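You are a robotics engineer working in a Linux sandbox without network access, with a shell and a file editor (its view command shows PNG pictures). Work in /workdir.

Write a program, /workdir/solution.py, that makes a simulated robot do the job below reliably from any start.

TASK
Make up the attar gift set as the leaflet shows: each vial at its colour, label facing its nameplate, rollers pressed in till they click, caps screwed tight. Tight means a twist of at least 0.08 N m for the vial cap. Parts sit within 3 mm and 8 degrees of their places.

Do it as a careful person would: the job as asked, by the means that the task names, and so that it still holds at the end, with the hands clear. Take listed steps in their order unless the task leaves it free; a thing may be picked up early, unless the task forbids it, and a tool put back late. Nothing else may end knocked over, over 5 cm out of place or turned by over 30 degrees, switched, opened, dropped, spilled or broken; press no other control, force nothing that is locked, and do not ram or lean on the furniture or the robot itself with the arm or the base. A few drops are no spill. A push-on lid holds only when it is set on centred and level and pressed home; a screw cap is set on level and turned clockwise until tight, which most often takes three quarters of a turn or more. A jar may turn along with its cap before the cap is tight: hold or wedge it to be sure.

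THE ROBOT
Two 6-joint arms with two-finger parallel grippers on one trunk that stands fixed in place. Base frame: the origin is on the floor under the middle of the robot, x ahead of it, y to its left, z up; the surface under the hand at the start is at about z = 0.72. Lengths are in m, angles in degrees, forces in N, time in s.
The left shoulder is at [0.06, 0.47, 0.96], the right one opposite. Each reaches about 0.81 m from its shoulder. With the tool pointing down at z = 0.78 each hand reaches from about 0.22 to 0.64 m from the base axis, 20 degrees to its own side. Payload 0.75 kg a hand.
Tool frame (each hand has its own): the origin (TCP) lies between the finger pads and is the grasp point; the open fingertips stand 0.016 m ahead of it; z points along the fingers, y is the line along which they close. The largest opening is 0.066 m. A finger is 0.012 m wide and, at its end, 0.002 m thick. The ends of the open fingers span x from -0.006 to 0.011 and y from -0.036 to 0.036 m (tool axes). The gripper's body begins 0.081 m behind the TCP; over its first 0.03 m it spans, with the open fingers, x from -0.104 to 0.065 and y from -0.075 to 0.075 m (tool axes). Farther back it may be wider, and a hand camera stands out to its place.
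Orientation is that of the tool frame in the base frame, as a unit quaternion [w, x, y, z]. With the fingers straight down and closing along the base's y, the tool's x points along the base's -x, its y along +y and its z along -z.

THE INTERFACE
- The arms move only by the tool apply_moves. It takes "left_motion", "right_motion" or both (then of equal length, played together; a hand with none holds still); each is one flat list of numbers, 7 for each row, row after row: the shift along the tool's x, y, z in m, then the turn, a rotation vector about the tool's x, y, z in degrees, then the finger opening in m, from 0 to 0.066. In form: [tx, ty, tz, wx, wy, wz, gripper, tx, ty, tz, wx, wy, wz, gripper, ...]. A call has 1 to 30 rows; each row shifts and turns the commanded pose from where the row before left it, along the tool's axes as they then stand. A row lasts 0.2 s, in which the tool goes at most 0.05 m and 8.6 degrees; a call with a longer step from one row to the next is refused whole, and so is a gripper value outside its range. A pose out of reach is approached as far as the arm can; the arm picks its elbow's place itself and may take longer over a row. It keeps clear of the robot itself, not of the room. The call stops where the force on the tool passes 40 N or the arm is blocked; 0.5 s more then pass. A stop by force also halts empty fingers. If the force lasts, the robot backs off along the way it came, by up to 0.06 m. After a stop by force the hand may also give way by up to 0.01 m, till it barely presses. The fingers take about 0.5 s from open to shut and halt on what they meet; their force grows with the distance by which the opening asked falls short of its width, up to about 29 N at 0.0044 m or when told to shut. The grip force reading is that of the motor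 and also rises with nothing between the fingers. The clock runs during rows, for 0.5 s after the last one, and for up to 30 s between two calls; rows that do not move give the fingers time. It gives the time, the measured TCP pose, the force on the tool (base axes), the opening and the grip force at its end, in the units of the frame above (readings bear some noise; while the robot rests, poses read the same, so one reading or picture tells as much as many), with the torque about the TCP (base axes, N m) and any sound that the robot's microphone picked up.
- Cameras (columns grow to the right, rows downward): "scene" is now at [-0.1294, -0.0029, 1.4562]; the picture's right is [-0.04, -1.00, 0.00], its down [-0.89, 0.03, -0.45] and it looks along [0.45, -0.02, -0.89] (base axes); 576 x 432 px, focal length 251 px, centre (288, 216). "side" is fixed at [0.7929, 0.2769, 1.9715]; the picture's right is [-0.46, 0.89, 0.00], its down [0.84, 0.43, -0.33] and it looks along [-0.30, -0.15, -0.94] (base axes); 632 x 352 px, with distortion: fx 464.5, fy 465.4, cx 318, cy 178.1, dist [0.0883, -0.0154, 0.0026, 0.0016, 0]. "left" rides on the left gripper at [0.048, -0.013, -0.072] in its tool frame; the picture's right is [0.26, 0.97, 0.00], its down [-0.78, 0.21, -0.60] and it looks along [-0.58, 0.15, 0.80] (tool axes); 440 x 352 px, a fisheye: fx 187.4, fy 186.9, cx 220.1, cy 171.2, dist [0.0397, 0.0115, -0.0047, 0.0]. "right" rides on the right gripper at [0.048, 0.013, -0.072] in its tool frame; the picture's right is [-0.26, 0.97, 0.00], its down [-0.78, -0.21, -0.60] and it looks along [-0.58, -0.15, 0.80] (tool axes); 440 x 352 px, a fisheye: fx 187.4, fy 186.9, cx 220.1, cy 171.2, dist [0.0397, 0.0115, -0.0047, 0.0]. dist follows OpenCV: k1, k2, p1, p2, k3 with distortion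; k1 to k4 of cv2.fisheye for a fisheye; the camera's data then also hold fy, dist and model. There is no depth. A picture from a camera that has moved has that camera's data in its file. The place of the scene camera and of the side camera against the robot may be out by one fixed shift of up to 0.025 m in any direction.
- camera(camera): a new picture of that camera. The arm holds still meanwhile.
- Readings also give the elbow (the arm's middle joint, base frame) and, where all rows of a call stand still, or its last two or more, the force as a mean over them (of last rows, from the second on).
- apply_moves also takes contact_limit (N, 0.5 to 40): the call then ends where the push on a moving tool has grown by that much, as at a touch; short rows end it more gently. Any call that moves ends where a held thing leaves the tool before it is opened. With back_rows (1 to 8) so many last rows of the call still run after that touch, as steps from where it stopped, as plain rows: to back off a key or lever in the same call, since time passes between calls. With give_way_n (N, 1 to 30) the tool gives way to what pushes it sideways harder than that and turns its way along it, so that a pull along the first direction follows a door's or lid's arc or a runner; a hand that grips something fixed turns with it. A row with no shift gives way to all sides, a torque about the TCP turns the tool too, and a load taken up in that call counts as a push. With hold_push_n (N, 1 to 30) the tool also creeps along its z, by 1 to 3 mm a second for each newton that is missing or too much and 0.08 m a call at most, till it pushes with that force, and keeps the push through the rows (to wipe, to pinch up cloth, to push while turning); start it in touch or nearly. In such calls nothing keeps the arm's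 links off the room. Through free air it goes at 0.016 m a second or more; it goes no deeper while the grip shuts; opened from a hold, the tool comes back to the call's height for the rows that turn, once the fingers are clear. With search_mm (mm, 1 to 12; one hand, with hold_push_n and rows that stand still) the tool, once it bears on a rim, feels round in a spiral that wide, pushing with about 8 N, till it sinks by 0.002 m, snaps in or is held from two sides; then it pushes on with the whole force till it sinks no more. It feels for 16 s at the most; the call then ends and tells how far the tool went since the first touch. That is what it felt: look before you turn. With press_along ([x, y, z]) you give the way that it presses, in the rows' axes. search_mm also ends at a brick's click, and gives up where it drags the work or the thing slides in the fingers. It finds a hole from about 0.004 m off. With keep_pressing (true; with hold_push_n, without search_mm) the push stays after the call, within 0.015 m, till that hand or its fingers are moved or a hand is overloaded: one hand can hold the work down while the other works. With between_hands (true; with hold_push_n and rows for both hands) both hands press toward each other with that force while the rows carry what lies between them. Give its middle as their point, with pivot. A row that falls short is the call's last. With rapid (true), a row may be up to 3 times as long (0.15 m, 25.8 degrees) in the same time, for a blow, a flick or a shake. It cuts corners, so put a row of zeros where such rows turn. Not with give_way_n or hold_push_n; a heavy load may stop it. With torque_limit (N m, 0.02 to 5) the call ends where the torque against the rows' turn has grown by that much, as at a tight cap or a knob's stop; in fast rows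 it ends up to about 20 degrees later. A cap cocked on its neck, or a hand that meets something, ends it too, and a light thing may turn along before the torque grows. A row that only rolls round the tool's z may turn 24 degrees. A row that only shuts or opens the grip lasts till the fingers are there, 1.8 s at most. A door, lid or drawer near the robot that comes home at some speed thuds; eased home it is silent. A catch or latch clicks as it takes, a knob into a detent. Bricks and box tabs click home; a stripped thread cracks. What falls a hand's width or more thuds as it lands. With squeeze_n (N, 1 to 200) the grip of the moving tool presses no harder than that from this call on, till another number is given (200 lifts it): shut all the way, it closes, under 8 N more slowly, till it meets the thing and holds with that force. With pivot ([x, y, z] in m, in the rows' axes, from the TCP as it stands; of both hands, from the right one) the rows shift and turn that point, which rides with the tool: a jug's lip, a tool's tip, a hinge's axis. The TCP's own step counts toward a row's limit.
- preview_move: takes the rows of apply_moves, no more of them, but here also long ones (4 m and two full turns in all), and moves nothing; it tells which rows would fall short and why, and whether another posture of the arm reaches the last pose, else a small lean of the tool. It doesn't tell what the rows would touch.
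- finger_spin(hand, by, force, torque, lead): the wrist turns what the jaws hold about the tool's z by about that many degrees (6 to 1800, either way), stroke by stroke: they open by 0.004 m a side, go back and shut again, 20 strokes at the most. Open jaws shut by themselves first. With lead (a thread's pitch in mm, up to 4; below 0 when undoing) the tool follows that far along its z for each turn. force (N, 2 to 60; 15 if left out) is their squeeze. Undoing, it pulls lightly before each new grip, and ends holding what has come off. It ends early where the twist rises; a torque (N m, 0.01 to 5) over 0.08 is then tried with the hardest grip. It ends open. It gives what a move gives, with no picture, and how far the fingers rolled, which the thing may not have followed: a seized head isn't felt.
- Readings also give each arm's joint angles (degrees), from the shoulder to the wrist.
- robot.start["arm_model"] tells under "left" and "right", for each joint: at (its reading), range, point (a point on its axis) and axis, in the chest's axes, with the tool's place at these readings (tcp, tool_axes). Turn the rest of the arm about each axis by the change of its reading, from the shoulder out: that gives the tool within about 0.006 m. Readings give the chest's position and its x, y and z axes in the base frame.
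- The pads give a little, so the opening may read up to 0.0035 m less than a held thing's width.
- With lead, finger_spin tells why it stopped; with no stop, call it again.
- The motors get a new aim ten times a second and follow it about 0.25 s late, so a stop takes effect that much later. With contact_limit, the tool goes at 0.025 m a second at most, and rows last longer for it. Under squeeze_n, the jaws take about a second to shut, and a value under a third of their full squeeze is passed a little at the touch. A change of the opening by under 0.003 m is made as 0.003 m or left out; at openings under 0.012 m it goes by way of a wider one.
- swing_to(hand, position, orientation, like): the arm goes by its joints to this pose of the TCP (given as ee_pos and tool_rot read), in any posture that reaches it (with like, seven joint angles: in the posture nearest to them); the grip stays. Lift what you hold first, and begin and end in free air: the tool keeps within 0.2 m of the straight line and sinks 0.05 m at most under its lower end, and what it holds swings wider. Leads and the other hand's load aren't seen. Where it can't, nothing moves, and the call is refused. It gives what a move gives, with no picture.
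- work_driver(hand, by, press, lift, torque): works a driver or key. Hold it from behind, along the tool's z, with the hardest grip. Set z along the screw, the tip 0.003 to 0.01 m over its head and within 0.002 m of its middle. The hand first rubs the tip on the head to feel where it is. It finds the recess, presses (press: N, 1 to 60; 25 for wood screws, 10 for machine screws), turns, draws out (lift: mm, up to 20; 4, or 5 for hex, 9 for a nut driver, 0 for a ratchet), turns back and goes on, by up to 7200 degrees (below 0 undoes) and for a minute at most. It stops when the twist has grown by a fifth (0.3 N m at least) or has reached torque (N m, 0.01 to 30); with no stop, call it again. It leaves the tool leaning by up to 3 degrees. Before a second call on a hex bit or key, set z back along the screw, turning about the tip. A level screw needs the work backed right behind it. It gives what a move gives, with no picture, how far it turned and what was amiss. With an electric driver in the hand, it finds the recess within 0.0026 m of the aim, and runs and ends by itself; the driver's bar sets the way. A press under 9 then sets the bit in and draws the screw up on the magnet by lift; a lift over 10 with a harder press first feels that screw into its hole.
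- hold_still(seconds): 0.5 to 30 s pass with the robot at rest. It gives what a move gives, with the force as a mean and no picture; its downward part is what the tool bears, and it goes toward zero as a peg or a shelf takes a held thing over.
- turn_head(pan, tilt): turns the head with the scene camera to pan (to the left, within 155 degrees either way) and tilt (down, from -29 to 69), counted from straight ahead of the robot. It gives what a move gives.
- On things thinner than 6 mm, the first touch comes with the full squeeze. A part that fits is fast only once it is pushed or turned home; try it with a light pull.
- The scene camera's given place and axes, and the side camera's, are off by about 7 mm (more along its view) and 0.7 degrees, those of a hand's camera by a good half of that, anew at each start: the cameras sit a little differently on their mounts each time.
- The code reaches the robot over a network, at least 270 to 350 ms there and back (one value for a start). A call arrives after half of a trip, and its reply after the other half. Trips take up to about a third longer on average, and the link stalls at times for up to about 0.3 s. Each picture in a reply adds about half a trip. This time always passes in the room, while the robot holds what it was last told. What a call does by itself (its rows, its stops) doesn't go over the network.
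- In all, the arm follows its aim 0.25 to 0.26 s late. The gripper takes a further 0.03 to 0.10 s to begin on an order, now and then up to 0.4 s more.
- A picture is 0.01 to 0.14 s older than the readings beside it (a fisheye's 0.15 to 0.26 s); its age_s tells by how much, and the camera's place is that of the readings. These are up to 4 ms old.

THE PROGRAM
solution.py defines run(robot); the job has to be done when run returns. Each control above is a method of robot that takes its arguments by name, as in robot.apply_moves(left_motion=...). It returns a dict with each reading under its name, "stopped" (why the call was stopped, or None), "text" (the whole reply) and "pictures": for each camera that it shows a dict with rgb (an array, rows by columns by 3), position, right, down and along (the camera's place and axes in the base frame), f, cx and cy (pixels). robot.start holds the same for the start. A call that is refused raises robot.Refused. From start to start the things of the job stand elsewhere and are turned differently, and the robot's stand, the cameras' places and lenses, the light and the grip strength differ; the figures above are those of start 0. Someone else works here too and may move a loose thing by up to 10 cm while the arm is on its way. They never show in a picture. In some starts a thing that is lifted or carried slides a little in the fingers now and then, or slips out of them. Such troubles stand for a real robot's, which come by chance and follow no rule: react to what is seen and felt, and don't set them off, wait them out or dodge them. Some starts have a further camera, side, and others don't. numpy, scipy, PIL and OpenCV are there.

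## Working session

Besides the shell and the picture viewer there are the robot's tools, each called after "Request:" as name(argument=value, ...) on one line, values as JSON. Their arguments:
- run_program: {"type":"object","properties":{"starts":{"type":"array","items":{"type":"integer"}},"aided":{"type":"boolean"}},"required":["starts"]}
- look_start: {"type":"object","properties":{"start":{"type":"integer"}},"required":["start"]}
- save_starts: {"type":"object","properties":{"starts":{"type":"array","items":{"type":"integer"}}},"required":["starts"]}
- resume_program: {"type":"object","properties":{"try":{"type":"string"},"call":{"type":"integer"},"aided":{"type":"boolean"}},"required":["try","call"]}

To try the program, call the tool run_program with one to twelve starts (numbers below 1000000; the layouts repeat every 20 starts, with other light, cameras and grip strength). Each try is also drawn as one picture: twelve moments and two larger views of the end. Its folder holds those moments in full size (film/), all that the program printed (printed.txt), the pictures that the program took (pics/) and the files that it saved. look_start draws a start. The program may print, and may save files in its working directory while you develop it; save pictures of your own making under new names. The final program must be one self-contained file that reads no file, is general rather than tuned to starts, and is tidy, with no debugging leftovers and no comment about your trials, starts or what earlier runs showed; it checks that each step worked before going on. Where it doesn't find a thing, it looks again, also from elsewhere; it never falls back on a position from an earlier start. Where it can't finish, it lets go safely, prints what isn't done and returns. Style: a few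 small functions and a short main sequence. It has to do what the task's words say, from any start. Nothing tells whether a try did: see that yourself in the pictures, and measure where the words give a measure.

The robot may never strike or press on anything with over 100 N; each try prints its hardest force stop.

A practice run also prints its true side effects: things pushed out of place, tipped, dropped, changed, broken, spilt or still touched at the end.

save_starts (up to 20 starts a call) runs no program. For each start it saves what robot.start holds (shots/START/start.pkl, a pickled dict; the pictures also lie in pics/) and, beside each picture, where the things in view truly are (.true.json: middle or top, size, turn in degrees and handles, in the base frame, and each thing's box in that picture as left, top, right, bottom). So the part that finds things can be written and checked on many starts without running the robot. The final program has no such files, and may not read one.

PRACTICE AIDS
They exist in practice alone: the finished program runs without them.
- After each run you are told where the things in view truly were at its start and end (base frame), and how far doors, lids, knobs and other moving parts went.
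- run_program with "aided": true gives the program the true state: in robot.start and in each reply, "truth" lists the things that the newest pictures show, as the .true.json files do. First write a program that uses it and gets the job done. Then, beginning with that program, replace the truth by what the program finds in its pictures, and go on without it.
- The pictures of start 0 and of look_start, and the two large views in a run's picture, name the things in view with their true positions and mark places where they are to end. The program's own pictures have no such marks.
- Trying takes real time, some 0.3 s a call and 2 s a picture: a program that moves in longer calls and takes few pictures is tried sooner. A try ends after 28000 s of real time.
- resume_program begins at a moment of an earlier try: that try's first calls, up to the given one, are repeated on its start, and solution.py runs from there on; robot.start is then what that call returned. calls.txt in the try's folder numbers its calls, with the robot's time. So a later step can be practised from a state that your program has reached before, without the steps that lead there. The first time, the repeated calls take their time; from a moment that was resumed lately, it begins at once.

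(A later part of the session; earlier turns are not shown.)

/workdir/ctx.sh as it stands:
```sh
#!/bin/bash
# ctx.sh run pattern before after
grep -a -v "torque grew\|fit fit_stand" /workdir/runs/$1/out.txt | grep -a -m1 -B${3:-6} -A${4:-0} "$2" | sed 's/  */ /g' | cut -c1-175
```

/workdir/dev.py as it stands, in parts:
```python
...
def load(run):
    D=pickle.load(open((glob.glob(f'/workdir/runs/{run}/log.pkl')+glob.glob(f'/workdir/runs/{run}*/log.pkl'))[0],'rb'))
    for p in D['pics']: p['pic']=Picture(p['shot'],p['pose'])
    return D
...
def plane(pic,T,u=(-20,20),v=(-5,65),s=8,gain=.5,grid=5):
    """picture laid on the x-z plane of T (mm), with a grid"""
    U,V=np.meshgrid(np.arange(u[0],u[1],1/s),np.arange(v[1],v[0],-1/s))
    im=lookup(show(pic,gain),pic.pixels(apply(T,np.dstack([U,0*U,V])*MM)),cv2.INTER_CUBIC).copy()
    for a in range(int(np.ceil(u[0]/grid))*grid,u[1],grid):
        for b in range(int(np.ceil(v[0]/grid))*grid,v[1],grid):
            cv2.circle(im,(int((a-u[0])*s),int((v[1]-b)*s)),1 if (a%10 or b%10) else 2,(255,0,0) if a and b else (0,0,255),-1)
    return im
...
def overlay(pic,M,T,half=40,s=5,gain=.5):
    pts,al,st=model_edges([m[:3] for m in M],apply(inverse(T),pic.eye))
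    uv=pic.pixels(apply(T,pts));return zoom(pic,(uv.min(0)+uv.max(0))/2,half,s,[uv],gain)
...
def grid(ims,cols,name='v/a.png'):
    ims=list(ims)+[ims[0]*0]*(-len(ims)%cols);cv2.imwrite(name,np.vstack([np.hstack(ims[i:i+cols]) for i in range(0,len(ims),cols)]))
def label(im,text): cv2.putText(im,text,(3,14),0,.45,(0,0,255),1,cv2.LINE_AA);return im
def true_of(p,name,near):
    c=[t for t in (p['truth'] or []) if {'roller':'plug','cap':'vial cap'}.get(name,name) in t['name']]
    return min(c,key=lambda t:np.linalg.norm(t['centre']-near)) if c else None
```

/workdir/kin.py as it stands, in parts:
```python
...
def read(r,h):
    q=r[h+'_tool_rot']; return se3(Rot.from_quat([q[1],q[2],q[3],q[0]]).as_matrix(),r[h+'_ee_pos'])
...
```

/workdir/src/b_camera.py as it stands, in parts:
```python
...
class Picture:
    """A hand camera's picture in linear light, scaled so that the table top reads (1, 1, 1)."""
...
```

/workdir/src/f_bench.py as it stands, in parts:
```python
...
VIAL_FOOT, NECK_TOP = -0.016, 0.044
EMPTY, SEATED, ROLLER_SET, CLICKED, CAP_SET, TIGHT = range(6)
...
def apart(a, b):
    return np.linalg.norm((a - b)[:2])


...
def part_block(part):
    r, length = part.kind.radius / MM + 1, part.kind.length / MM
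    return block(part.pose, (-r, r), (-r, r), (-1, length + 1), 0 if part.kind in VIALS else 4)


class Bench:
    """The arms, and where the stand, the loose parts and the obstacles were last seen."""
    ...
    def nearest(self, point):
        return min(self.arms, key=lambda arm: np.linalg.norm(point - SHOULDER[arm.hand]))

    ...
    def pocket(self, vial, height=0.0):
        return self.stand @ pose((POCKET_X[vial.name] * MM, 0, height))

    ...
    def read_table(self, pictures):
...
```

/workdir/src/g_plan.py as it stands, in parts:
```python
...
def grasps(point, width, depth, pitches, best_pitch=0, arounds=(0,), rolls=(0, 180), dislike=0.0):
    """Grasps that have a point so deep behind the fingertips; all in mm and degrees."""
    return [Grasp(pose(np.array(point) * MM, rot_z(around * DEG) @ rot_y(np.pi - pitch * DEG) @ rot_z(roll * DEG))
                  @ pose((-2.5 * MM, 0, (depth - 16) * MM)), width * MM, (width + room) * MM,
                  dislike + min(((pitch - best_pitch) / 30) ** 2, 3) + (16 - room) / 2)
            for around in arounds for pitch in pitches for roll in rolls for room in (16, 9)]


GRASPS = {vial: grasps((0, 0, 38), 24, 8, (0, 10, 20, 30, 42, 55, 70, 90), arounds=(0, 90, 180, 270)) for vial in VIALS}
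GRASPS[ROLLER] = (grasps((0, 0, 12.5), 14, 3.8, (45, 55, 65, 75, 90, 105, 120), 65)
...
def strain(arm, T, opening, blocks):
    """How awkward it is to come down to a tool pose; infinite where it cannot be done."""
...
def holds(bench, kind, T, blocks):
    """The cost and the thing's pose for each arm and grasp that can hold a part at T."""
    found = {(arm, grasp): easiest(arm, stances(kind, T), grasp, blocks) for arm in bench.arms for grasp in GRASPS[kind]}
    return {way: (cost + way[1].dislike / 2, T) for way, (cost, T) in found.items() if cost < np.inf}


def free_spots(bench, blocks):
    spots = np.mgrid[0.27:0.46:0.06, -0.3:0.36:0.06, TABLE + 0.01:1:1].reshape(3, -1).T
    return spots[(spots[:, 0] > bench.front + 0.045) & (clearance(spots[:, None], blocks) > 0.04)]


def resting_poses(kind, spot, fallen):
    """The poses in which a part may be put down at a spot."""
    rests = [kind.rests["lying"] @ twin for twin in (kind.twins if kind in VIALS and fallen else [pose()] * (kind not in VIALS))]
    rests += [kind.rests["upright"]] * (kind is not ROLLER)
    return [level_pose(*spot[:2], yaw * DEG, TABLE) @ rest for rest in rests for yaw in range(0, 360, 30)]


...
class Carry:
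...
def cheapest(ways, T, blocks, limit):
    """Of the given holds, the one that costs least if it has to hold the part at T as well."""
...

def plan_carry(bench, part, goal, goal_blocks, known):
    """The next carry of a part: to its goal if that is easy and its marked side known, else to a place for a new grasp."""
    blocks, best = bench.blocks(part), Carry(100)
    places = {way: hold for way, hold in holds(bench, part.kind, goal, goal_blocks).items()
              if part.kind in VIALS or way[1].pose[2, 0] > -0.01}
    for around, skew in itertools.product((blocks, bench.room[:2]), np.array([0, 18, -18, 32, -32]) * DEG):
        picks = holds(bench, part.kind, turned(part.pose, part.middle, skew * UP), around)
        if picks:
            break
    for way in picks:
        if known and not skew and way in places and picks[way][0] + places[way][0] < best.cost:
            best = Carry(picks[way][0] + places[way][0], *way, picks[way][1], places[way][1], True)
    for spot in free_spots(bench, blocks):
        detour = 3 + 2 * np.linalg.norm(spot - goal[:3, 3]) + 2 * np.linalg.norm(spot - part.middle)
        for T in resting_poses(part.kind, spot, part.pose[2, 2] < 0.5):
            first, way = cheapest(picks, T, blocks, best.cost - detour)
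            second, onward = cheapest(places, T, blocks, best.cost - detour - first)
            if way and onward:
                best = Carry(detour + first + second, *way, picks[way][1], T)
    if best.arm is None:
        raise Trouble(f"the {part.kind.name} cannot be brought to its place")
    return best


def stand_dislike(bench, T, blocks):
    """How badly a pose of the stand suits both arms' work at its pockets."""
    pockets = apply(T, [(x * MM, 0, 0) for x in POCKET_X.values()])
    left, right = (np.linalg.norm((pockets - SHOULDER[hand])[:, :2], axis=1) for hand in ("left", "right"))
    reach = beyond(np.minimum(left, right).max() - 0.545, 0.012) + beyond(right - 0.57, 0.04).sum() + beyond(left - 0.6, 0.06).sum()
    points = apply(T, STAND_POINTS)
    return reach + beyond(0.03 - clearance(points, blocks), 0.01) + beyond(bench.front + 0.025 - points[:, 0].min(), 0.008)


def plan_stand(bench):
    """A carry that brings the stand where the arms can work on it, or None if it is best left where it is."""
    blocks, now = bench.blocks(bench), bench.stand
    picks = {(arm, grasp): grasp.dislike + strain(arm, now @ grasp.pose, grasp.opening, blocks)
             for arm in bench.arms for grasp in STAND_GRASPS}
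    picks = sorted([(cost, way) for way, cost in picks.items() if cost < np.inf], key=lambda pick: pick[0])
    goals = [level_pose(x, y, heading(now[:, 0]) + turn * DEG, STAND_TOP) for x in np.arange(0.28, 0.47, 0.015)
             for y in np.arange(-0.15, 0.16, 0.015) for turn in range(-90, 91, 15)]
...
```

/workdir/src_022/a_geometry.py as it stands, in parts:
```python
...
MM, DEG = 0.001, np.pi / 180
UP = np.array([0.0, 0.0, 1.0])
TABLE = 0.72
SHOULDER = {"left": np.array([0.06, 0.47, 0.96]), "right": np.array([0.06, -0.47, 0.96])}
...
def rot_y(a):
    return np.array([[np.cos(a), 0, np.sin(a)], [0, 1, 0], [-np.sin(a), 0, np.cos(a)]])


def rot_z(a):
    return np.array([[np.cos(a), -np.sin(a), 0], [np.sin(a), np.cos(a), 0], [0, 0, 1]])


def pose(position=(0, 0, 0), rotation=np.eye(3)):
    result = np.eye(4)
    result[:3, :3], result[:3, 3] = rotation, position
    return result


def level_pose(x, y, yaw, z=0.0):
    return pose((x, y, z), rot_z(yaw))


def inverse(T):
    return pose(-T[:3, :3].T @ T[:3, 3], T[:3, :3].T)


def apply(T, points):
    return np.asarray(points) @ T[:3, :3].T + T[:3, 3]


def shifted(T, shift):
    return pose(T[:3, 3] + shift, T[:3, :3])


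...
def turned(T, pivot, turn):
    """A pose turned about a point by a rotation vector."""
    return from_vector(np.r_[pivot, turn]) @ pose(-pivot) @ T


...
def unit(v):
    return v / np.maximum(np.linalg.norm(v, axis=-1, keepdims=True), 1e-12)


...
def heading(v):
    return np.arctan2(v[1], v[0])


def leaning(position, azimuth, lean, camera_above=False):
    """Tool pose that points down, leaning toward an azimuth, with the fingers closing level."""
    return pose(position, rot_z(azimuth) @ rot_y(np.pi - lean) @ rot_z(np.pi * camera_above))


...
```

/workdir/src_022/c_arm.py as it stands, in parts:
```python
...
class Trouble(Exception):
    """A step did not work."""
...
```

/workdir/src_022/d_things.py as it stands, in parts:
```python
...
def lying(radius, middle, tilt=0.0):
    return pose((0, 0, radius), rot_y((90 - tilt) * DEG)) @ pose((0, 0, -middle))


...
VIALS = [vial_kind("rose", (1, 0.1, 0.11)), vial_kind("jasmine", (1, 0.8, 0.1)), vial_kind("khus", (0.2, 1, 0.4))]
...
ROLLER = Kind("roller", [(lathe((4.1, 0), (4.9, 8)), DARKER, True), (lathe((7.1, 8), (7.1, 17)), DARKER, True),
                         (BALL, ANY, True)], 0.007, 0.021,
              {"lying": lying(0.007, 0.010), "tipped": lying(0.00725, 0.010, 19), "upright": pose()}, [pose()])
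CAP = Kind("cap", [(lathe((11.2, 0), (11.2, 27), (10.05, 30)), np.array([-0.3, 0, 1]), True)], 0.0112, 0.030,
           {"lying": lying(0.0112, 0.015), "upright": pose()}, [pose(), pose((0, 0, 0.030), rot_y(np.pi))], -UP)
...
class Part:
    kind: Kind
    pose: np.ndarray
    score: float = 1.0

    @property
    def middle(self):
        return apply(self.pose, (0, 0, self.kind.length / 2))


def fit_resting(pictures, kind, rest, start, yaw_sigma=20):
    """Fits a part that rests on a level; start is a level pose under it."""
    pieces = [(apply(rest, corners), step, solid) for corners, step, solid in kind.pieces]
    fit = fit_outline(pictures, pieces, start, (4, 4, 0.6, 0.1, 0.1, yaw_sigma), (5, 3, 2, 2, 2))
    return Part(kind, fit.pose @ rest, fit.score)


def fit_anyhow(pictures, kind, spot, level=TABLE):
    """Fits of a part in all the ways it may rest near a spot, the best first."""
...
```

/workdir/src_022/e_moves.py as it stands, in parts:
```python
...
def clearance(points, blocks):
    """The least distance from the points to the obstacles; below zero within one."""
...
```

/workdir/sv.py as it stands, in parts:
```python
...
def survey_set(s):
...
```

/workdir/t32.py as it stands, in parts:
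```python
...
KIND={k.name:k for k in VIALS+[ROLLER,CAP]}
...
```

```bash
cd /workdir && cat > t46.py <<'E'
import glob,re,numpy as np
from collections import defaultdict
S=defaultdict(list)
import pickle
for d in sorted(glob.glob('runs/033_*')):
    tags={p['n']:p['tag'].split('<')[0] for p in pickle.load(open(d+'/log.pkl','rb'))['pics']}
    best=[]
    for l in open(d+'/out.txt',errors='ignore'):
        m=re.match(r'\s+fit fit_stand score (\S+) count (\d+)',l)
        if m: best.append((int(m[2]),float(m[1])))
        m=re.match(r'\s+fit stand n(\d+)',l)
        if m and best: S[tags[int(m[1])]].append(max(best)[::-1]);best=[]
        if 'TROUBLE' in l: best=[]
for k,v in S.items(): print(k,len(v),sorted(v)[:8])
E
python t46.py; cat t17.py | head -30
```

```text
look_at 46 [(0.88, 284), (0.89, 460), (0.9, 219), (0.91, 279), (0.91, 351), (0.91, 399), (0.92, 361), (0.92, 377)]
place_stand 9 [(0.7, 369), (0.85, 444), (0.86, 443), (0.87, 441), (0.88, 507), (0.89, 416), (0.91, 463), (0.98, 562)]
seat_vial 16 [(0.81, 170), (0.85, 176), (0.88, 368), (0.88, 389), (0.89, 286), (0.89, 394), (0.89, 397), (0.9, 288)]
sight_neck 33 [(0.5, 47), (0.61, 64), (0.73, 124), (0.78, 53), (0.79, 157), (0.82, 67), (0.83, 68), (0.84, 64)]
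press_roller 13 [(0.66, 122), (0.71, 102), (0.74, 121), (0.75, 123), (0.75, 196), (0.78, 199), (0.78, 220), (0.91, 231)]
screw_cap 94 [(0.73, 107), (0.77, 162), (0.78, 159), (0.78, 167), (0.79, 143), (0.8, 136), (0.8, 146), (0.82, 140)]
exec(open('dev.py').read())
import time
from layouts import things
class Rb: start=pickle.load(open('shots/0/start.pkl','rb'))
def bench_of(s):
    B=Bench(Rb);B.room=[PLATFORM,leaflet_block(.66)];B.front=.27 if s in(2,5,15) else .22
    for t in things(s):
        c=np.array(t['centre']);y=t['yaw']*DEG
        if 'stand' in t['name']: B.stand=level_pose(*c[:2],y,STAND_TOP)
        elif t['name']=='leaflet' and c[1]>-.25: B.room[1]=leaflet_block(c[0]-.1,y+np.pi/2)
        elif 'attar vial' in t['name']: B.parts.append(Part([v for v in VIALS if v.name in t['name']][0],level_pose(*c[:2],y,TABLE)))
        elif t['name'] in('roller plug','vial cap'):
            k=ROLLER if 'roller' in t['name'] else CAP;B.parts.append(Part(k,level_pose(*c[:2],y+np.pi,TABLE)@k.rests['lying']))
    return B
def desc(c):
    g=c.grasp.pose;return '%s%s p%d c%.1f'%(c.arm.hand[0],'' if c.final else '*E' if abs(g[2,1])>.5 else '*',round(np.arccos(np.clip(-g[2,2],-1,1))/DEG),c.cost)
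if __name__=='__main__':
  for s in map(int,sys.argv[1:]):
    B=bench_of(s);t0=time.time();c=plan_stand(B);out=[]
    d0=stand_dislike(B,B.stand,B.blocks(B))
    if c: B.stand=c.end;out.append('stand %s at %s move %s'%(desc(c),(c.grasp.pose[:2,3]*1e3).round(),(np.r_[c.end[:2,3]-c.start[:2,3],0]*1e3+[0,0,wrap(heading(c.end[:,0])-heading(c.start[:,0]))/DEG]).round()))
    print(s,'dislike %.1f -> %.1f'%(d0,stand_dislike(B,B.stand,B.blocks(B))),out,'%.1fs'%(time.time()-t0),[round(np.linalg.norm((B.pocket(v)[:3,3]-SHOULDER[h])[:2]),2).item() for h in SHOULDER for v in VIALS]);out=[];t0=time.time()
    for level,h in((0,VIAL_FOOT),(ROLLER,NECK_TOP-.005),(CAP,NECK_TOP-.005)):
        for v in VIALS:
            k=level or v;P=[p for p in B.parts if p.kind is k]
            if not P: continue
            p=P[0];o=[]
            for _ in range(3):
                try: c=plan_carry(B,p,B.pocket(v,h),B.blocks(p,v))
                except Trouble as e: o.append('FAIL %s %d'%(p.middle.round(2),heading(p.pose[:,2])/DEG));break
```

```bash
cd /workdir && cp -r src src_033 && python - <<'E'
import re
p='src/g_plan.py';s=open(p).read()
s=s.replace("GRASPS = {vial: grasps((0, 0, 38), 24, 8, (0, 10, 20, 30, 42, 55, 70, 90), arounds=(0, 90, 180, 270)) for vial in VIALS}",
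"GRASPS = {vial: grasps((0, 0, 38), 24, 8, (0, 10, 20, 30, 42, 55, 70, 90, 110, 130), arounds=(0, 90, 180, 270))\n          for vial in VIALS}")
a=s.index("def plan_carry");b=s.index("def stand_dislike")
s=s[:a]+'''def plan_carry(bench, part, goal, goal_blocks, known):
    """The next carry of a part, if it can be grasped: to its goal, or else to a place for a new grasp."""
    blocks, best, fallen = bench.blocks(part), Carry(45), part.kind in VIALS and part.pose[2, 2] < 0.5
    places = {way: hold for way, hold in holds(bench, part.kind, goal, goal_blocks).items()
              if part.kind in VIALS or way[1].pose[2, 0] > -0.01}
    for skew in np.array([0, 18, -18, 32, -32]) * DEG:
        picks = holds(bench, part.kind, turned(part.pose, part.middle, skew * UP), blocks)
        if picks:
            break
    for way in picks:
        if known and not skew and way in places and picks[way][0] + places[way][0] < best.cost:
            best = Carry(picks[way][0] + places[way][0], *way, picks[way][1], places[way][1], True)
    raising = {(arm, grasp): (10, None) for arm in bench.arms for grasp in GRASPS[part.kind]
               if fallen and abs(grasp.pose[2, 2] + 0.65) < 0.1}
    for spot in free_spots(bench, blocks):
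        detour = 3 + 2 * np.linalg.norm(spot - goal[:3, 3]) + 2 * np.linalg.norm(spot - part.middle)
        for T in resting_poses(part.kind, spot, fallen):
            first, way = cheapest(picks, T, blocks, best.cost - detour)
            second, onward = cheapest({**raising, **places}, T, blocks, best.cost - detour - first)
            if way and onward:
                best = Carry(detour + first + second, *way, picks[way][1], T)
    return best if best.arm else None


def openness(bench, part, shift, blocks):
    """How well a part would lie for a grasp after a shift: clear of things, near a shoulder and off the table's edge."""
    middle = part.middle + shift
    far = apart(middle, SHOULDER[bench.nearest(middle).hand]) - 0.46
    room = clearance(apply(part.pose, part.kind.hull) + shift, blocks)
    return min(room, 0.025) - 0.5 * max(far, 0) - 3 * max(bench.front + 0.07 - middle[0], 0)


def sweeps(bench, part, shift, blocks):
    """The ways to shift a part with the shut fingertips: cost, arm, first and last pose."""
    way, length, found = unit(shift), np.linalg.norm(shift), []
    rear = part.middle + way * ((apply(part.pose, part.kind.hull) - part.middle) @ way).min()
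    for arm, turn, lean, flip, gap, aside in itertools.product(
            bench.arms, range(0, 360, 30), (0, 20, 40, 60), (0, 1), (0.013, 0.022, 0.032), (0, -0.004, 0.004)):
        tips = rear - gap * way + aside * np.cross(UP, way)
        tips[2] = part.level + 0.016 + 0.0055 * np.sin(lean * DEG)
        first = leaning(tips, heading(way) + turn * DEG, lean * DEG, flip) @ pose((-0.0025, 0, -0.016))
        last = shifted(first, way * (length + 0.5 * gap))
        cost = strain(arm, first, 0, blocks + [part_block(part)])
        if cost < np.inf:
            found.append((cost + strain(arm, last, 0, blocks) + 100 * gap + 300 * abs(aside), arm, first, last))
    return [sweep for sweep in found if sweep[0] < 30]


def plan_sweep(bench, part):
    """The shift that best frees a part which cannot be grasped where it is, and the sweep for it."""
    blocks, hull = bench.blocks(part), apply(part.pose, part.kind.hull)
    shifts = [bench.stand[:3, :3] @ rot_z(turn * DEG) @ [length, 0, 0] for turn in range(0, 360, 18) for length in (0.025, 0.05, 0.08)]
    for shift in sorted(shifts, key=lambda shift: 0.1 * np.linalg.norm(shift) - openness(bench, part, shift, blocks)):
        room = [clearance(hull + share * shift, blocks) for share in np.linspace(0, 1, 6)]
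        found = sweeps(bench, part, shift, blocks) if min(room) > min(room[0], 0) - 0.002 else []
        if found:
            return shift, *min(found, key=lambda sweep: sweep[0])[1:]
    raise Trouble(f"the {part.kind.name} cannot be reached")


'''+s[b:]
open(p,'w').write(s)
p='src/d_things.py';s=open(p).read()
s=s.replace("    score: float = 1.0\n","    score: float = 1.0\n    level: float = TABLE\n")
s=s.replace("    return Part(kind, fit.pose @ rest, fit.score)","    return Part(kind, fit.pose @ rest, fit.score, start[2, 3])")
open(p,'w').write(s)
E
cat > t47.py <<'E'
from sv import *
import time,sys
class Rb: start=pickle.load(open('shots/0/start.pkl','rb'))
def bench_of(s):
    name=f'v/bench_{s}.pkl'
    B=Bench(Rb)
    if not os.path.exists(name):
        P,stand,TT=survey_set(s);B.stand=stand;B.read_table([p['pic'] for p in P]);B.parts=[p for p in B.parts if p.score>1.15]
        c=plan_stand(B)
        pickle.dump((c.end if c else B.stand,B.room,B.front,[(p.kind.name,p.pose,p.score) for p in B.parts]),open(name,'wb'))
    B.stand,B.room,B.front,parts=pickle.load(open(name,'rb'));B.parts=[Part(KIND[k],T,s) for k,T,s in parts]
    return B
def desc(c):
    g=c.grasp.pose;return '%s%s%d/%.0f'%(c.arm.hand[0],'' if c.final else '*E' if abs(g[2,1])>.5 else '*',round(np.arccos(np.clip(-g[2,2],-1,1))/DEG),c.cost)
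def solve(B,p,v):
    o=[];h=-.003 if p.kind in VIALS else NECK_TOP-.004
    for _ in range(7):
        c=plan_carry(B,p,B.pocket(v,h),B.blocks(p,v),True)
        if c is None:
            try: shift,arm,a,b=plan_sweep(B,p)
            except Trouble: return o+['FAIL']
            o.append('S%s%d'%(arm.hand[0],np.linalg.norm(shift)*1e3));p.pose=shifted(p.pose,shift);continue
        o.append(desc(c))
        if c.final: return o
        p.pose=c.end
    return o+['LOOP']
def place(B,kind,rng,mode):
    while 1:
        rest=kind.rests['lying']@kind.twins[rng.integers(len(kind.twins))]
        T=level_pose(rng.uniform(B.front+.03,.66),rng.uniform(-.33,.4),rng.uniform(0,6.28),TABLE)@rest
        if mode!='free' and rng.random()<.5:
            ref=B.stand if mode=='stand' else inverse(B.room[2][0])
            T=level_pose(*T[:2,3],heading(ref[:,0])+rng.integers(4)*np.pi/2,TABLE)@rest
        H=apply(T,kind.hull)
        if clearance(H,B.blocks())<0 or clearance(H,B.room[1:2])<.02: continue
        if mode=='free' or clearance(H,B.blocks()[-1:] if mode=='stand' else B.room[2:3])<.003: return Part(kind,T)
if __name__=='__main__':
    rng=np.random.default_rng(int(sys.argv[3]))
    for s in range(20,40):
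        B=bench_of(s);v=VIALS[s%3];kind={'vial':v,'roller':ROLLER,'cap':CAP}[sys.argv[1]]
        if kind is not v:
            B.stage={u:SEATED if kind is ROLLER else CLICKED for u in VIALS};B.parts=[p for p in B.parts if p.kind is CAP or p.kind is kind]
        else:
            for u in VIALS[:s%3]: B.stage[u]=SEATED
            B.parts=[p for p in B.parts if p.kind not in VIALS[:s%3+1]]
        p=place(B,kind,rng,sys.argv[2]);B.parts.append(p);t0=time.time();m=p.middle;y=heading(p.pose[:,2])/DEG
        print(s,m[:2],'%4.0f'%y,' '.join(solve(B,p,v)),'%.0fs'%(time.time()-t0),flush=True)
E
export OMP_NUM_THREADS=1; timeout 560 python t47.py vial free 0
```

```text
20 [ 0.37 -0.3 ]    6 r*55/7 r0/0 2s
21 [0.58 0.33] -142 l*55/9 l0/0 2s
22 [0.5  0.35]  -66 l*55/9 l20/0 2s
23 [0.26 0.3 ]   12 l55/3 0s
24 [0.32 0.3 ] -165 l*90/18 l*55/8 l10/0 2s
25 [ 0.42 -0.02]   10 r*90/11 l42/3 2s
26 [0.53 0.14] -139 l*90/19 l*55/9 l20/1 3s
27 [0.41 0.4 ]   -7 l*55/9 r30/1 1s
28 [0.52 0.18]  140 l*90/18 l*42/6 l10/0 2s
29 [0.31 0.2 ] -171 l*130/14 r55/4 1s
30 [0.4  0.09]  116 l*90/11 l55/5 1s
31 [ 0.58 -0.16]  -45 r*130/19 r*42/6 r0/0 5s
32 [ 0.58 -0.16]   19 r*110/18 r*42/7 r10/0 4s
33 [ 0.42 -0.18]   33 r*90/12 r55/5 2s
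34 [ 0.45 -0.02] -137 r*70/22 l55/9 2s
35 [0.48 0.05]  -77 l*110/18 r*42/6 r0/0 4s
36 [0.56 0.19]  -25 l*110/10 l42/3 1s
37 [0.35 0.2 ]  -26 l*90/18 l*55/8 l10/0 2s
38 [0.31 0.3 ]   -7 l55/3 0s
39 [0.59 0.03]   84 l*42/7 r20/1 1s
```

```bash
cd /workdir && export OMP_NUM_THREADS=1; (for a in "vial stand 0" "vial rack 0" "vial free 1" ; do echo $a; timeout 250 python t47.py $a | awk '{$1="";$2="";$3="";$4=""; printf "%s |",$0}' | tr -s ' '; echo; done > v/o1.txt) & (for a in "roller stand 0" "roller rack 0" "cap stand 0" "cap rack 0" ; do echo $a; timeout 140 python t47.py $a | awk '{$1="";$2="";$3="";$4=""; printf "%s |",$0}'| tr -s ' '; echo; done > v/o2.txt); wait; cat v/o1.txt v/o2.txt
```

```text
vial stand 0
 2 r*90/19 r*42/6 r0/0 4s | ] 1 r*110/11 r42/3 1s | -178 Sr50 r55/5 7s | 174 r*130/12 r42/4 3s | l*110/18 l*55/9 l10/0 2s | 5 Sr25 Sr25 Sr25 Sr25 Sr25 Sr25 Sr25 LOOP 21s | -117 Sr80 r*42/8 r0/0 3s | 2 Sr25 Sr25 Sr25 Sr50 r*90/19 r*55/6 r0/0 33s | -49 Sr80 l*110/11 l42/4 2s | ] -95 r*42/6 r0/0 2s | l55/6 0s | l*90/20 l*42/6 l0/0 2s | 133 Sr80 r*90/18 r*42/6 r10/0 7s | l*70/15 r55/6 1s | 127 r*90/18 r*42/6 r0/0 3s | Sl50 l*110/10 r42/4 9s | -103 Sr25 Sl25 Sr25 Sl25 Sr25 Sl25 Sr25 LOOP 34s | ] 44 Sr80 r*90/9 r42/3 3s | 81 r*110/10 l55/3 2s | ] 172 Sr80 l*90/11 r55/4 2s |
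vial rack 0
 l*110/17 r55/4 1s | 168 Sl50 l*90/11 r42/4 3s | l55/5 0s | Sl50 l*55/8 l0/0 4s | Sl25 l*42/8 r0/0 3s | l*110/12 r55/6 1s | -0 l*90/18 l*55/9 r30/1 2s | l*55/10 r30/1 2s | l*90/18 l*55/7 l10/0 2s | Sl80 l*55/8 r20/1 3s | l*90/12 l55/5 1s | l55/5 0s | Sl25 Sl80 l55/7 4s | Sl25 l*110/18 l*55/9 l30/1 3s | Sl25 l*90/10 l42/3 3s | -179 Sl80 l*55/8 l20/0 3s | l55/5 0s | Sl25 Sl25 Sl50 l*42/10 l10/0 3s | l55/4 0s | l*55/12 r30/1 1s |
vial free 1
 -89 r55/4 0s | -76 r*90/18 r*55/12 l55/4 5s | 145 r55/4 0s | -90 r*55/7 r10/0 3s | l*55/8 l20/0 1s | l*42/6 l10/0 1s | l*90/18 l*55/10 l20/1 2s | l*42/13 r0/1 1s | -128 r55/5 0s | l*90/18 l*55/9 r20/1 2s | l*110/20 l*42/8 l30/1 1s | -118 r*55/8 r0/0 4s | l55/7 1s | l*130/24 l*42/11 l30/1 2s | l55/3 0s | ] -111 r*42/7 r0/0 3s | 94 r*90/10 r42/3 3s | -132 r*55/9 r0/0 2s | -2 r*90/10 r55/4 2s | 26 r70/7 0s |
roller stand 0
 16 l*E90/10 l55/0 2s | 91 Sr50 r*90/5 r55/0 4s | 103 r*90/7 r55/0 2s | Sl80 l*75/4 l55/0 3s | -58 Sr80 r55/0 16s | l65/3 0s | 72 Sr80 r*75/4 r55/0 23s | -88 Sr80 r55/1 3s | -164 Sr50 r55/2 2s | Sl25 l*120/10 l55/1 11s | l45/2 0s | 154 Sr50 r65/2 2s | l55/1 0s | ] 57 l*65/7 l55/1 1s | ] 152 r*E90/11 r55/0 2s | Sl80 l*90/6 l55/1 4s | l*E90/13 l55/0 2s | 134 r*E90/14 r55/0 1s | l65/2 0s | 46 r*E90/15 r55/0 1s |
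roller rack 0
 l*E90/12 l55/0 2s | l*75/6 l55/0 1s | l*90/5 l55/0 1s | -0 l*105/8 l55/0 1s | l*E90/12 l55/0 1s | l65/2 0s | l*90/8 l55/1 1s | l*90/7 l55/1 1s | -117 l*E90/12 l55/1 1s | l*E90/11 l55/1 1s | l*E90/13 r65/1 1s | l*75/11 l55/0 1s | l*E90/9 l55/0 1s | l*90/7 l55/1 1s | l*90/5 l55/0 1s | 47 l*E90/10 r55/1 1s | l*E90/12 l55/0 2s | l*E90/12 l65/1 1s | -37 l*105/12 l55/0 1s | Sl80 l65/1 2s |
cap stand 0
 178 r*E90/12 r45/0 2s | 91 Sl80 l60/1 2s | 83 r*E90/10 r45/0 2s | l*75/6 l60/1 2s | l*105/14 l45/1 1s | l*75/5 l45/0 2s | l*105/9 l60/1 1s | 75 r*105/8 r45/0 2s | l*E90/14 l45/1 1s | ] -131 r*E90/11 r45/1 2s | 172 Sr79 r*90/6 r45/0 3s | 154 Sr80 r*90/6 r45/0 4s | l*E90/11 l60/1 1s | l60/1 0s | 108 r*E90/12 r45/1 2s | 88 r*E90/12 r45/0 2s | 89 r*E90/10 r45/0 2s | 134 r*E90/11 r60/1 1s | 163 r*E90/11 r45/0 2s | 82 r*E90/13 r45/0 1s |
cap rack 0
 l*E90/11 l45/0 2s | l*75/7 l45/0 2s | l*E90/12 l45/0 1s | l*E90/11 l60/1 2s | l45/4 0s | l60/3 1s | l*E90/12 l60/1 1s | l*75/6 l60/1 2s | l*E90/12 l45/1 1s | l*75/5 l45/1 1s | l*E90/11 l45/1 1s | l*75/6 l45/0 2s | -90 l*E90/11 l60/1 1s | l*E90/12 l60/1 1s | l*90/7 l45/0 1s | 180 l*75/5 l45/0 2s | l*75/7 l45/0 2s | l*E90/11 l45/1 1s | 180 l*75/6 l45/0 1s | l*E90/11 r60/0 1s |
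```

```bash
cd /workdir && export OMP_NUM_THREADS=1; cat > t48.py <<'E'
from t47 import *
rng=np.random.default_rng(0);ims=[]
for s in range(20,40):
    B=bench_of(s);v=VIALS[s%3]
    for u in VIALS[:s%3]: B.stage[u]=SEATED
    B.parts=[p for p in B.parts if p.kind not in VIALS[:s%3+1]]
    p=place(B,v,rng,'stand');B.parts.append(p)
    if s not in (25,27,36): continue
    G=np.moveaxis(np.mgrid[.19:.6:.001,-.25:.25:.001,TABLE+.01:1:1][...,0],0,-1)
    im=np.dstack([np.where(clearance(G[...,None,:],b)<0,0,255) for b in (B.blocks(p),B.blocks(),B.blocks())]).astype(np.uint8);im[G[...,0]<B.front]=128
    m0=p.middle;print(s,solve(B,p,v),m0,p.middle)
    ims.append(im[::-1,::-1].copy())
grid(ims,3)
E
python t48.py
```

```text
25 ['Sr25', 'Sr25', 'Sr25', 'Sr25', 'Sr25', 'Sr25', 'Sr25', 'LOOP'] [ 0.37 -0.07  0.73] [ 0.34 -0.07  0.73]
27 ['Sr25', 'Sr25', 'Sr25', 'Sr50', 'r*90/19', 'r*55/6', 'r0/0'] [ 0.39 -0.12  0.73] [ 0.45 -0.18  0.75]
36 ['Sr25', 'Sl25', 'Sr25', 'Sl25', 'Sr25', 'Sl25', 'Sr25', 'LOOP'] [ 0.35 -0.07  0.73] [ 0.35 -0.05  0.73]
```

View /workdir/v/a.png

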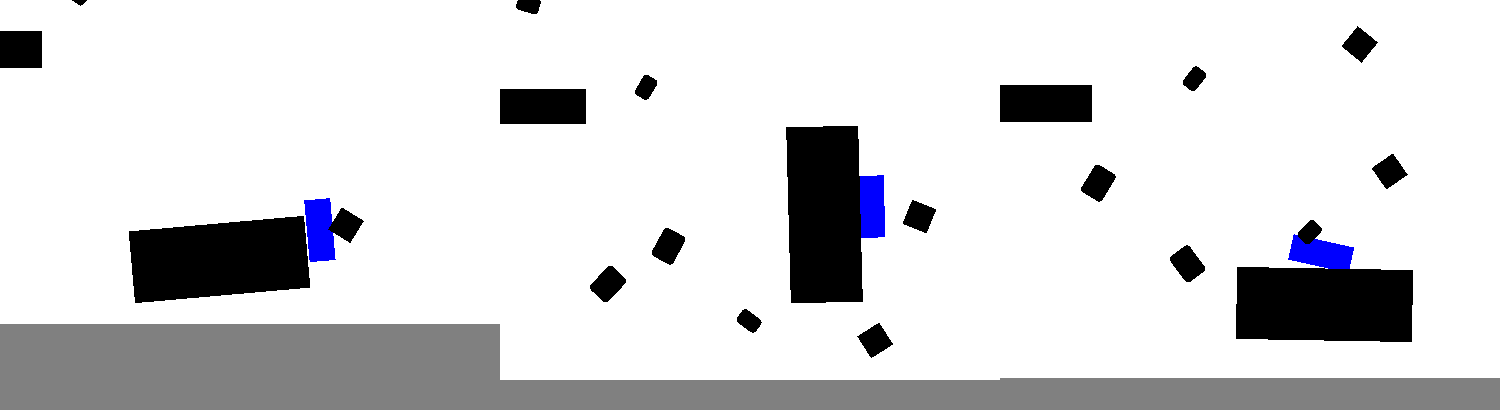

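```bash
cd /workdir && cat > t49.py <<'E'
import pickle,glob,numpy as np
np.set_printoptions(precision=1,suppress=True,linewidth=200)
A=[];B=[]
for f in sorted(glob.glob('runs/033*/log.pkl')+glob.glob('runs/022*/log.pkl')):
    L=[c for c in pickle.load(open(f,'rb'))['log'] if c[0]=='call']
    for i,c in enumerate(L):
        if c[3].get('squeeze_n')==25:
            h='left' if 'left_motion' in c[3] else 'right';j=i-1
            while L[j][2]=='apply_moves': j-=1
            F=[x[4][h+'_contact_force'][2] for x in L[j+1:i]]
            if len(F)>1: A.append((max(F[:-1]),F[-1],f[5:-8],c[1]))
print(len(A),np.percentile([a[0] for a in A],[5,50,90,95]),np.percentile([a[1] for a in A],[5,50,90,95]))
print(sorted(A)[::-1][:8])
E
python t49.py
```

```text
130 [1.4 2.6 3.6 4.1] [1.2 2.3 6.3 7.6]
[(25.2, 21.3, '033_start25', 616), (10.2, 10.6, '033_start26', 320), (6.6, 2.3, '033_start23', 342), (5.2, 2.2, '022_start12', 576), (4.6, 3.2, '033_start21', 736), (4.2, 2.1, '022_start4', 640), (4.1, 6.3, '033_start21', 319), (4.1, 5.5, '022_start4', 519)]
```

```bash
cd /workdir && python - <<'E'
p='src/g_plan.py';s=open(p).read()
s=s.replace("key=lambda shift: 0.1 * np.linalg.norm(shift) - openness","key=lambda shift: 0.04 * np.linalg.norm(shift) - openness")
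s=s.replace("room = [clearance(hull + share * shift, blocks) for share","room = [clearance(hull + share * shift, bench.blocks(*bench.parts)) for share")
open(p,'w').write(s)
E
cat > t50.py <<'E'
from sv import *
ims=[]
for run,name,ns in (('033_start20','jasmine',(156,225)),('033_start25','rose',(368,))):
    D=load(run);kind=KIND[name]
    for n in ns:
        P=[p for p in D['pics'] if n-14<=p['n']<=n and p['tag'].startswith('look_at<insp')]
        t=true_of(P[-1],name,np.zeros(3));c=np.array(t['centre']);print(run,n,c,t['yaw'],t['tilt'])
        parts=fit_anyhow([p['pic'] for p in P[-3:]],kind,c)
        print([('%.2f'%q.score,(q.middle-c)[:2]*1e3,round(heading(q.pose[:,2])/DEG) if q.pose[2,2]<.5 else 'U') for q in parts[:5]])
        for p in P[-3:]: ims.append(label(overlay(p['pic'],kind.pieces,parts[0].pose,60,3),'%s n%d %.2f'%(run,p['n'],parts[0].score)))
grid(ims,3)
E
python t50.py; ./ctx.sh 033_start20 "TROUBLE n156" 3 5 | grep -v "fit fit"; ./ctx.sh 033_start25 "TROUBLE n368" 3 5 | grep -v "fit fit"
```

```text
033_start20 156 [ 0.52 -0.06  0.73] 158.0 90
[('0.36', array([ 7.47, -2.34]), -22), ('0.26', array([1.16, 4.68]), 64), ('0.26', array([-2.06,  0.05]), -152), ('0.25', array([-1.72,  5.69]), 85), ('0.23', array([-1.43,  1.92]), 154)]
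033_start20 225 [ 0.52 -0.06  0.73] 158.0 90
[('0.55', array([-0.55,  1.06]), 158), ('0.38', array([ 6.81, -2.07]), -20), ('0.32', array([-1.  , -0.06]), 167), ('0.32', array([ 9.49, -1.75]), -10), ('0.22', array([0.07, 5.16]), 88)]
033_start25 368 [ 0.53 -0.18  0.73] 68.0 90
[('0.54', array([3.11, 2.48]), 71), ('0.45', array([3.27, 2.94]), 76), ('0.37', array([ 0.65, -7.28]), -102), ('0.35', array([-1.53, -5.33]), -109), ('0.26', array([5.45, 1.39]), 31)]
TROUBLE n114 the arm was stopped on its way
 fit stand n119 est [337.14 -48. 732. ] tilt 0 yaw -178 true-est [-0.14 2. 0. ] tilt 0 yaw -178.0
survey ['jasmine 1.32 [ 0.53 -0.06]', 'khus 1.62 [ 0.29 -0.12]', 'cap 1.82 [0.44 0.42]', 'cap 1.77 [0.28 0.08]', 'cap 1.69 [0.38 0.21]', 'cap 1.29 [ 0.53 -0.06]', 'roller 1.51
TROUBLE n156 the jasmine is not where it was seen
 fit stand n162 est [337.08 -47.89 732. ] tilt 0 yaw -178 true-est [-0.08 1.89 0. ] tilt 0 yaw -178.0
survey ['khus 1.68 [ 0.29 -0.12]', 'cap 1.92 [0.44 0.42]', 'cap 1.81 [0.28 0.08]', 'cap 1.50 [ 0.53 -0.06]', 'cap 1.69 [0.38 0.21]', 'roller 1.60 [0.43 0.22]', 'roller 1.52 [0
TROUBLE n187 no loose jasmine is in sight
 fit stand n192 est [337.3 -47.71 732. ] tilt 0 yaw -178 true-est [-0.3 1.71 0. ] tilt 0 yaw -178.0
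survey ['jasmine 0.95 [ 0.52 -0.05]', 'khus 1.65 [ 0.29 -0.12]', 'cap 1.87 [0.44 0.42]', 'cap 1.52 [ 0.53 -0.06]', 'cap 1.74 [0.28 0.08]', 'cap 1.66 [0.38 0.21]', 'roller 1.61
TROUBLE n331 the rose cannot be brought to its place
 fit stand n337 est [370.32 28.36 732. ] tilt 0 yaw 110 true-est [-3.32 -1.36 0. ] tilt 0 yaw 109.0
survey ['rose 1.15 [ 0.54 -0.18]', 'jasmine 1.45 [ 0.57 -0.15]', 'khus 1.55 [ 0.37 -0.1 ]', 'cap 1.86 [0.47 0.27]', 'cap 1.88 [0.46 0.34]', 'cap 1.58 [0.6 0.4]', 'roller 1.65 
TROUBLE n368 the rose is not where it was seen
 fit stand n374 est [370.41 28.97 732. ] tilt 0 yaw 110 true-est [-3.41 -1.97 0. ] tilt 0 yaw 109.0
survey ['rose 0.87 [ 0.54 -0.17]', 'jasmine 1.41 [ 0.57 -0.15]', 'khus 1.64 [ 0.37 -0.1 ]', 'cap 1.84 [0.47 0.27]', 'cap 1.88 [0.46 0.34]', 'cap 1.57 [0.6 0.4]', 'roller 1.50 
PLAN stand left final pitch 0 cost 3.0 [0.37 0.03 0.74] [0.36 0.03 0.74] cam z 0.00 0.00
 fit stand n402 est [369.8 29.7 732. ] tilt 0 yaw 110 true-est [-2.8 -2.7 0. ] tilt 0 yaw 109.0
 fit stand n404 est [370.22 29.19 732. ] tilt 0 yaw 110 true-est [-3.22 -2.19 0. ] tilt 0 yaw 109.0
```

View /workdir/v/a.png

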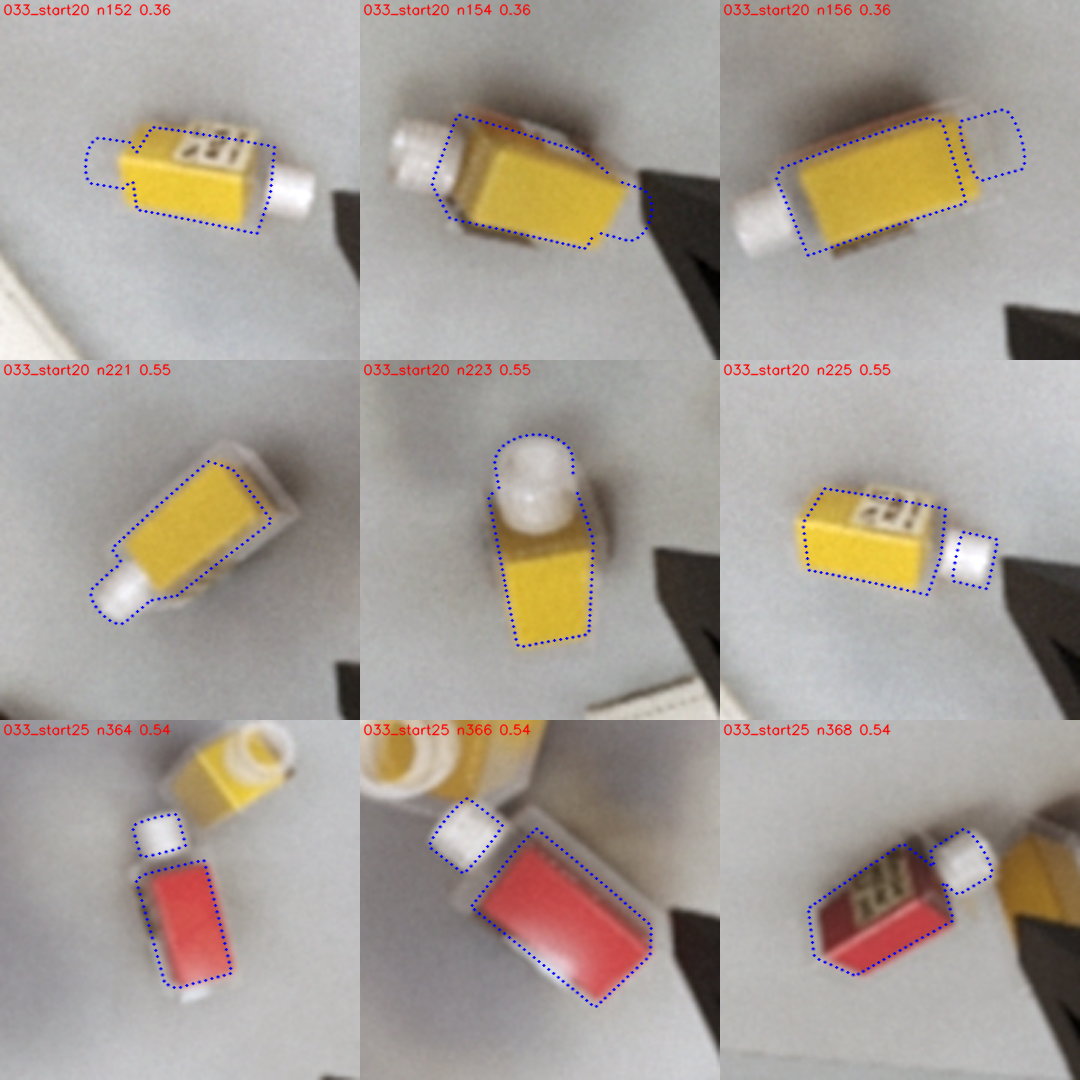

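```bash
cd /workdir && cat > t51.py <<'E'
from sv import *
def lying_sets():
    if os.path.exists('v/lying.pkl'): S=pickle.load(open('v/lying.pkl','rb'))
    else:
        S=[]
        for f in sorted(glob.glob('runs/0[23]*/log.pkl')):
            P=pickle.load(open(f,'rb'))['pics'];G=[]
            for p in P:
                if p['tag'].startswith('look_at<insp'):
                    if G and p['n']-G[-1][-1]['n']<=3: G[-1].append(p)
                    else: G.append([p])
            for g in G:
                eye=g[-1]['pose'];c=[t for t in g[-1]['truth'] or [] if 'attar vial' in t['name'] and t['tilt']>60 and np.linalg.norm(t['centre']-eye[:3,3])<.22]
                if c and len(g)>1: S.append((f[5:-8],g,c[0]))
        pickle.dump(S,open('v/lying.pkl','wb'))
    for _,g,_ in S:
        for p in g: p['pic']=Picture(p['shot'],p['pose'])
    return S
if __name__=='__main__':
  S=lying_sets();ims=[];seen=set()
  for run,g,t in S:
    print(run,g[0]['n'],len(g),t['name'],t['centre'],t['yaw'],t['tilt'])
    key=(run,tuple(t['centre']))
    if key in seen: continue
    seen.add(key)
    p=max(g,key=lambda p:unit(p['pic'].eye-t['centre'])[2])
    T=pose(t['centre'],rot_z(t['yaw']*DEG)@rot_y(np.pi/2)@rot_z(np.pi/2))@pose((0,0,-.03))
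    ims.append(label(plane(p['pic'],T@pose((0,.006,0)),(-22,22),(-12,72),6),run[4:]+' %d'%p['n']))
  grid(ims,6)
E
python t51.py
```

```text
022_start3 260 5 khus attar vial [0.369, -0.1, 0.732] -161.0 90
022_start3 301 3 khus attar vial [0.369, -0.1, 0.732] -161.0 90
022_start3 342 3 khus attar vial [0.369, -0.1, 0.732] -161.0 90
022_start3 379 3 khus attar vial [0.369, -0.1, 0.732] -161.0 90
022_start3 416 3 khus attar vial [0.369, -0.1, 0.732] -161.0 90
022_start3 453 3 khus attar vial [0.369, -0.1, 0.732] -161.0 90
033_start20 146 6 jasmine attar vial [0.523, -0.055, 0.732] 158.0 90
033_start20 219 4 jasmine attar vial [0.523, -0.055, 0.732] 158.0 90
033_start20 258 4 jasmine attar vial [0.523, -0.055, 0.732] 158.0 90
033_start20 297 4 jasmine attar vial [0.523, -0.055, 0.732] 158.0 90
033_start20 336 4 jasmine attar vial [0.523, -0.055, 0.732] 158.0 90
033_start20 375 4 jasmine attar vial [0.523, -0.055, 0.732] 158.0 90
033_start20 414 4 jasmine attar vial [0.523, -0.055, 0.732] 158.0 90
033_start20 453 4 jasmine attar vial [0.523, -0.055, 0.732] 158.0 90
033_start25 118 3 rose attar vial [0.533, -0.178, 0.732] 68.0 90
033_start25 155 3 rose attar vial [0.533, -0.178, 0.732] 68.0 90
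033_start25 216 3 rose attar vial [0.533, -0.178, 0.732] 68.0 90
033_start25 253 3 rose attar vial [0.533, -0.178, 0.732] 68.0 90
033_start25 290 3 rose attar vial [0.533, -0.178, 0.732] 68.0 90
033_start25 327 3 rose attar vial [0.533, -0.178, 0.732] 68.0 90
033_start25 364 3 rose attar vial [0.533, -0.178, 0.732] 68.0 90
033_start25 420 3 rose attar vial [0.533, -0.178, 0.732] 68.0 90
033_start25 449 4 rose attar vial [0.448, -0.059, 0.732] 96.0 90
```

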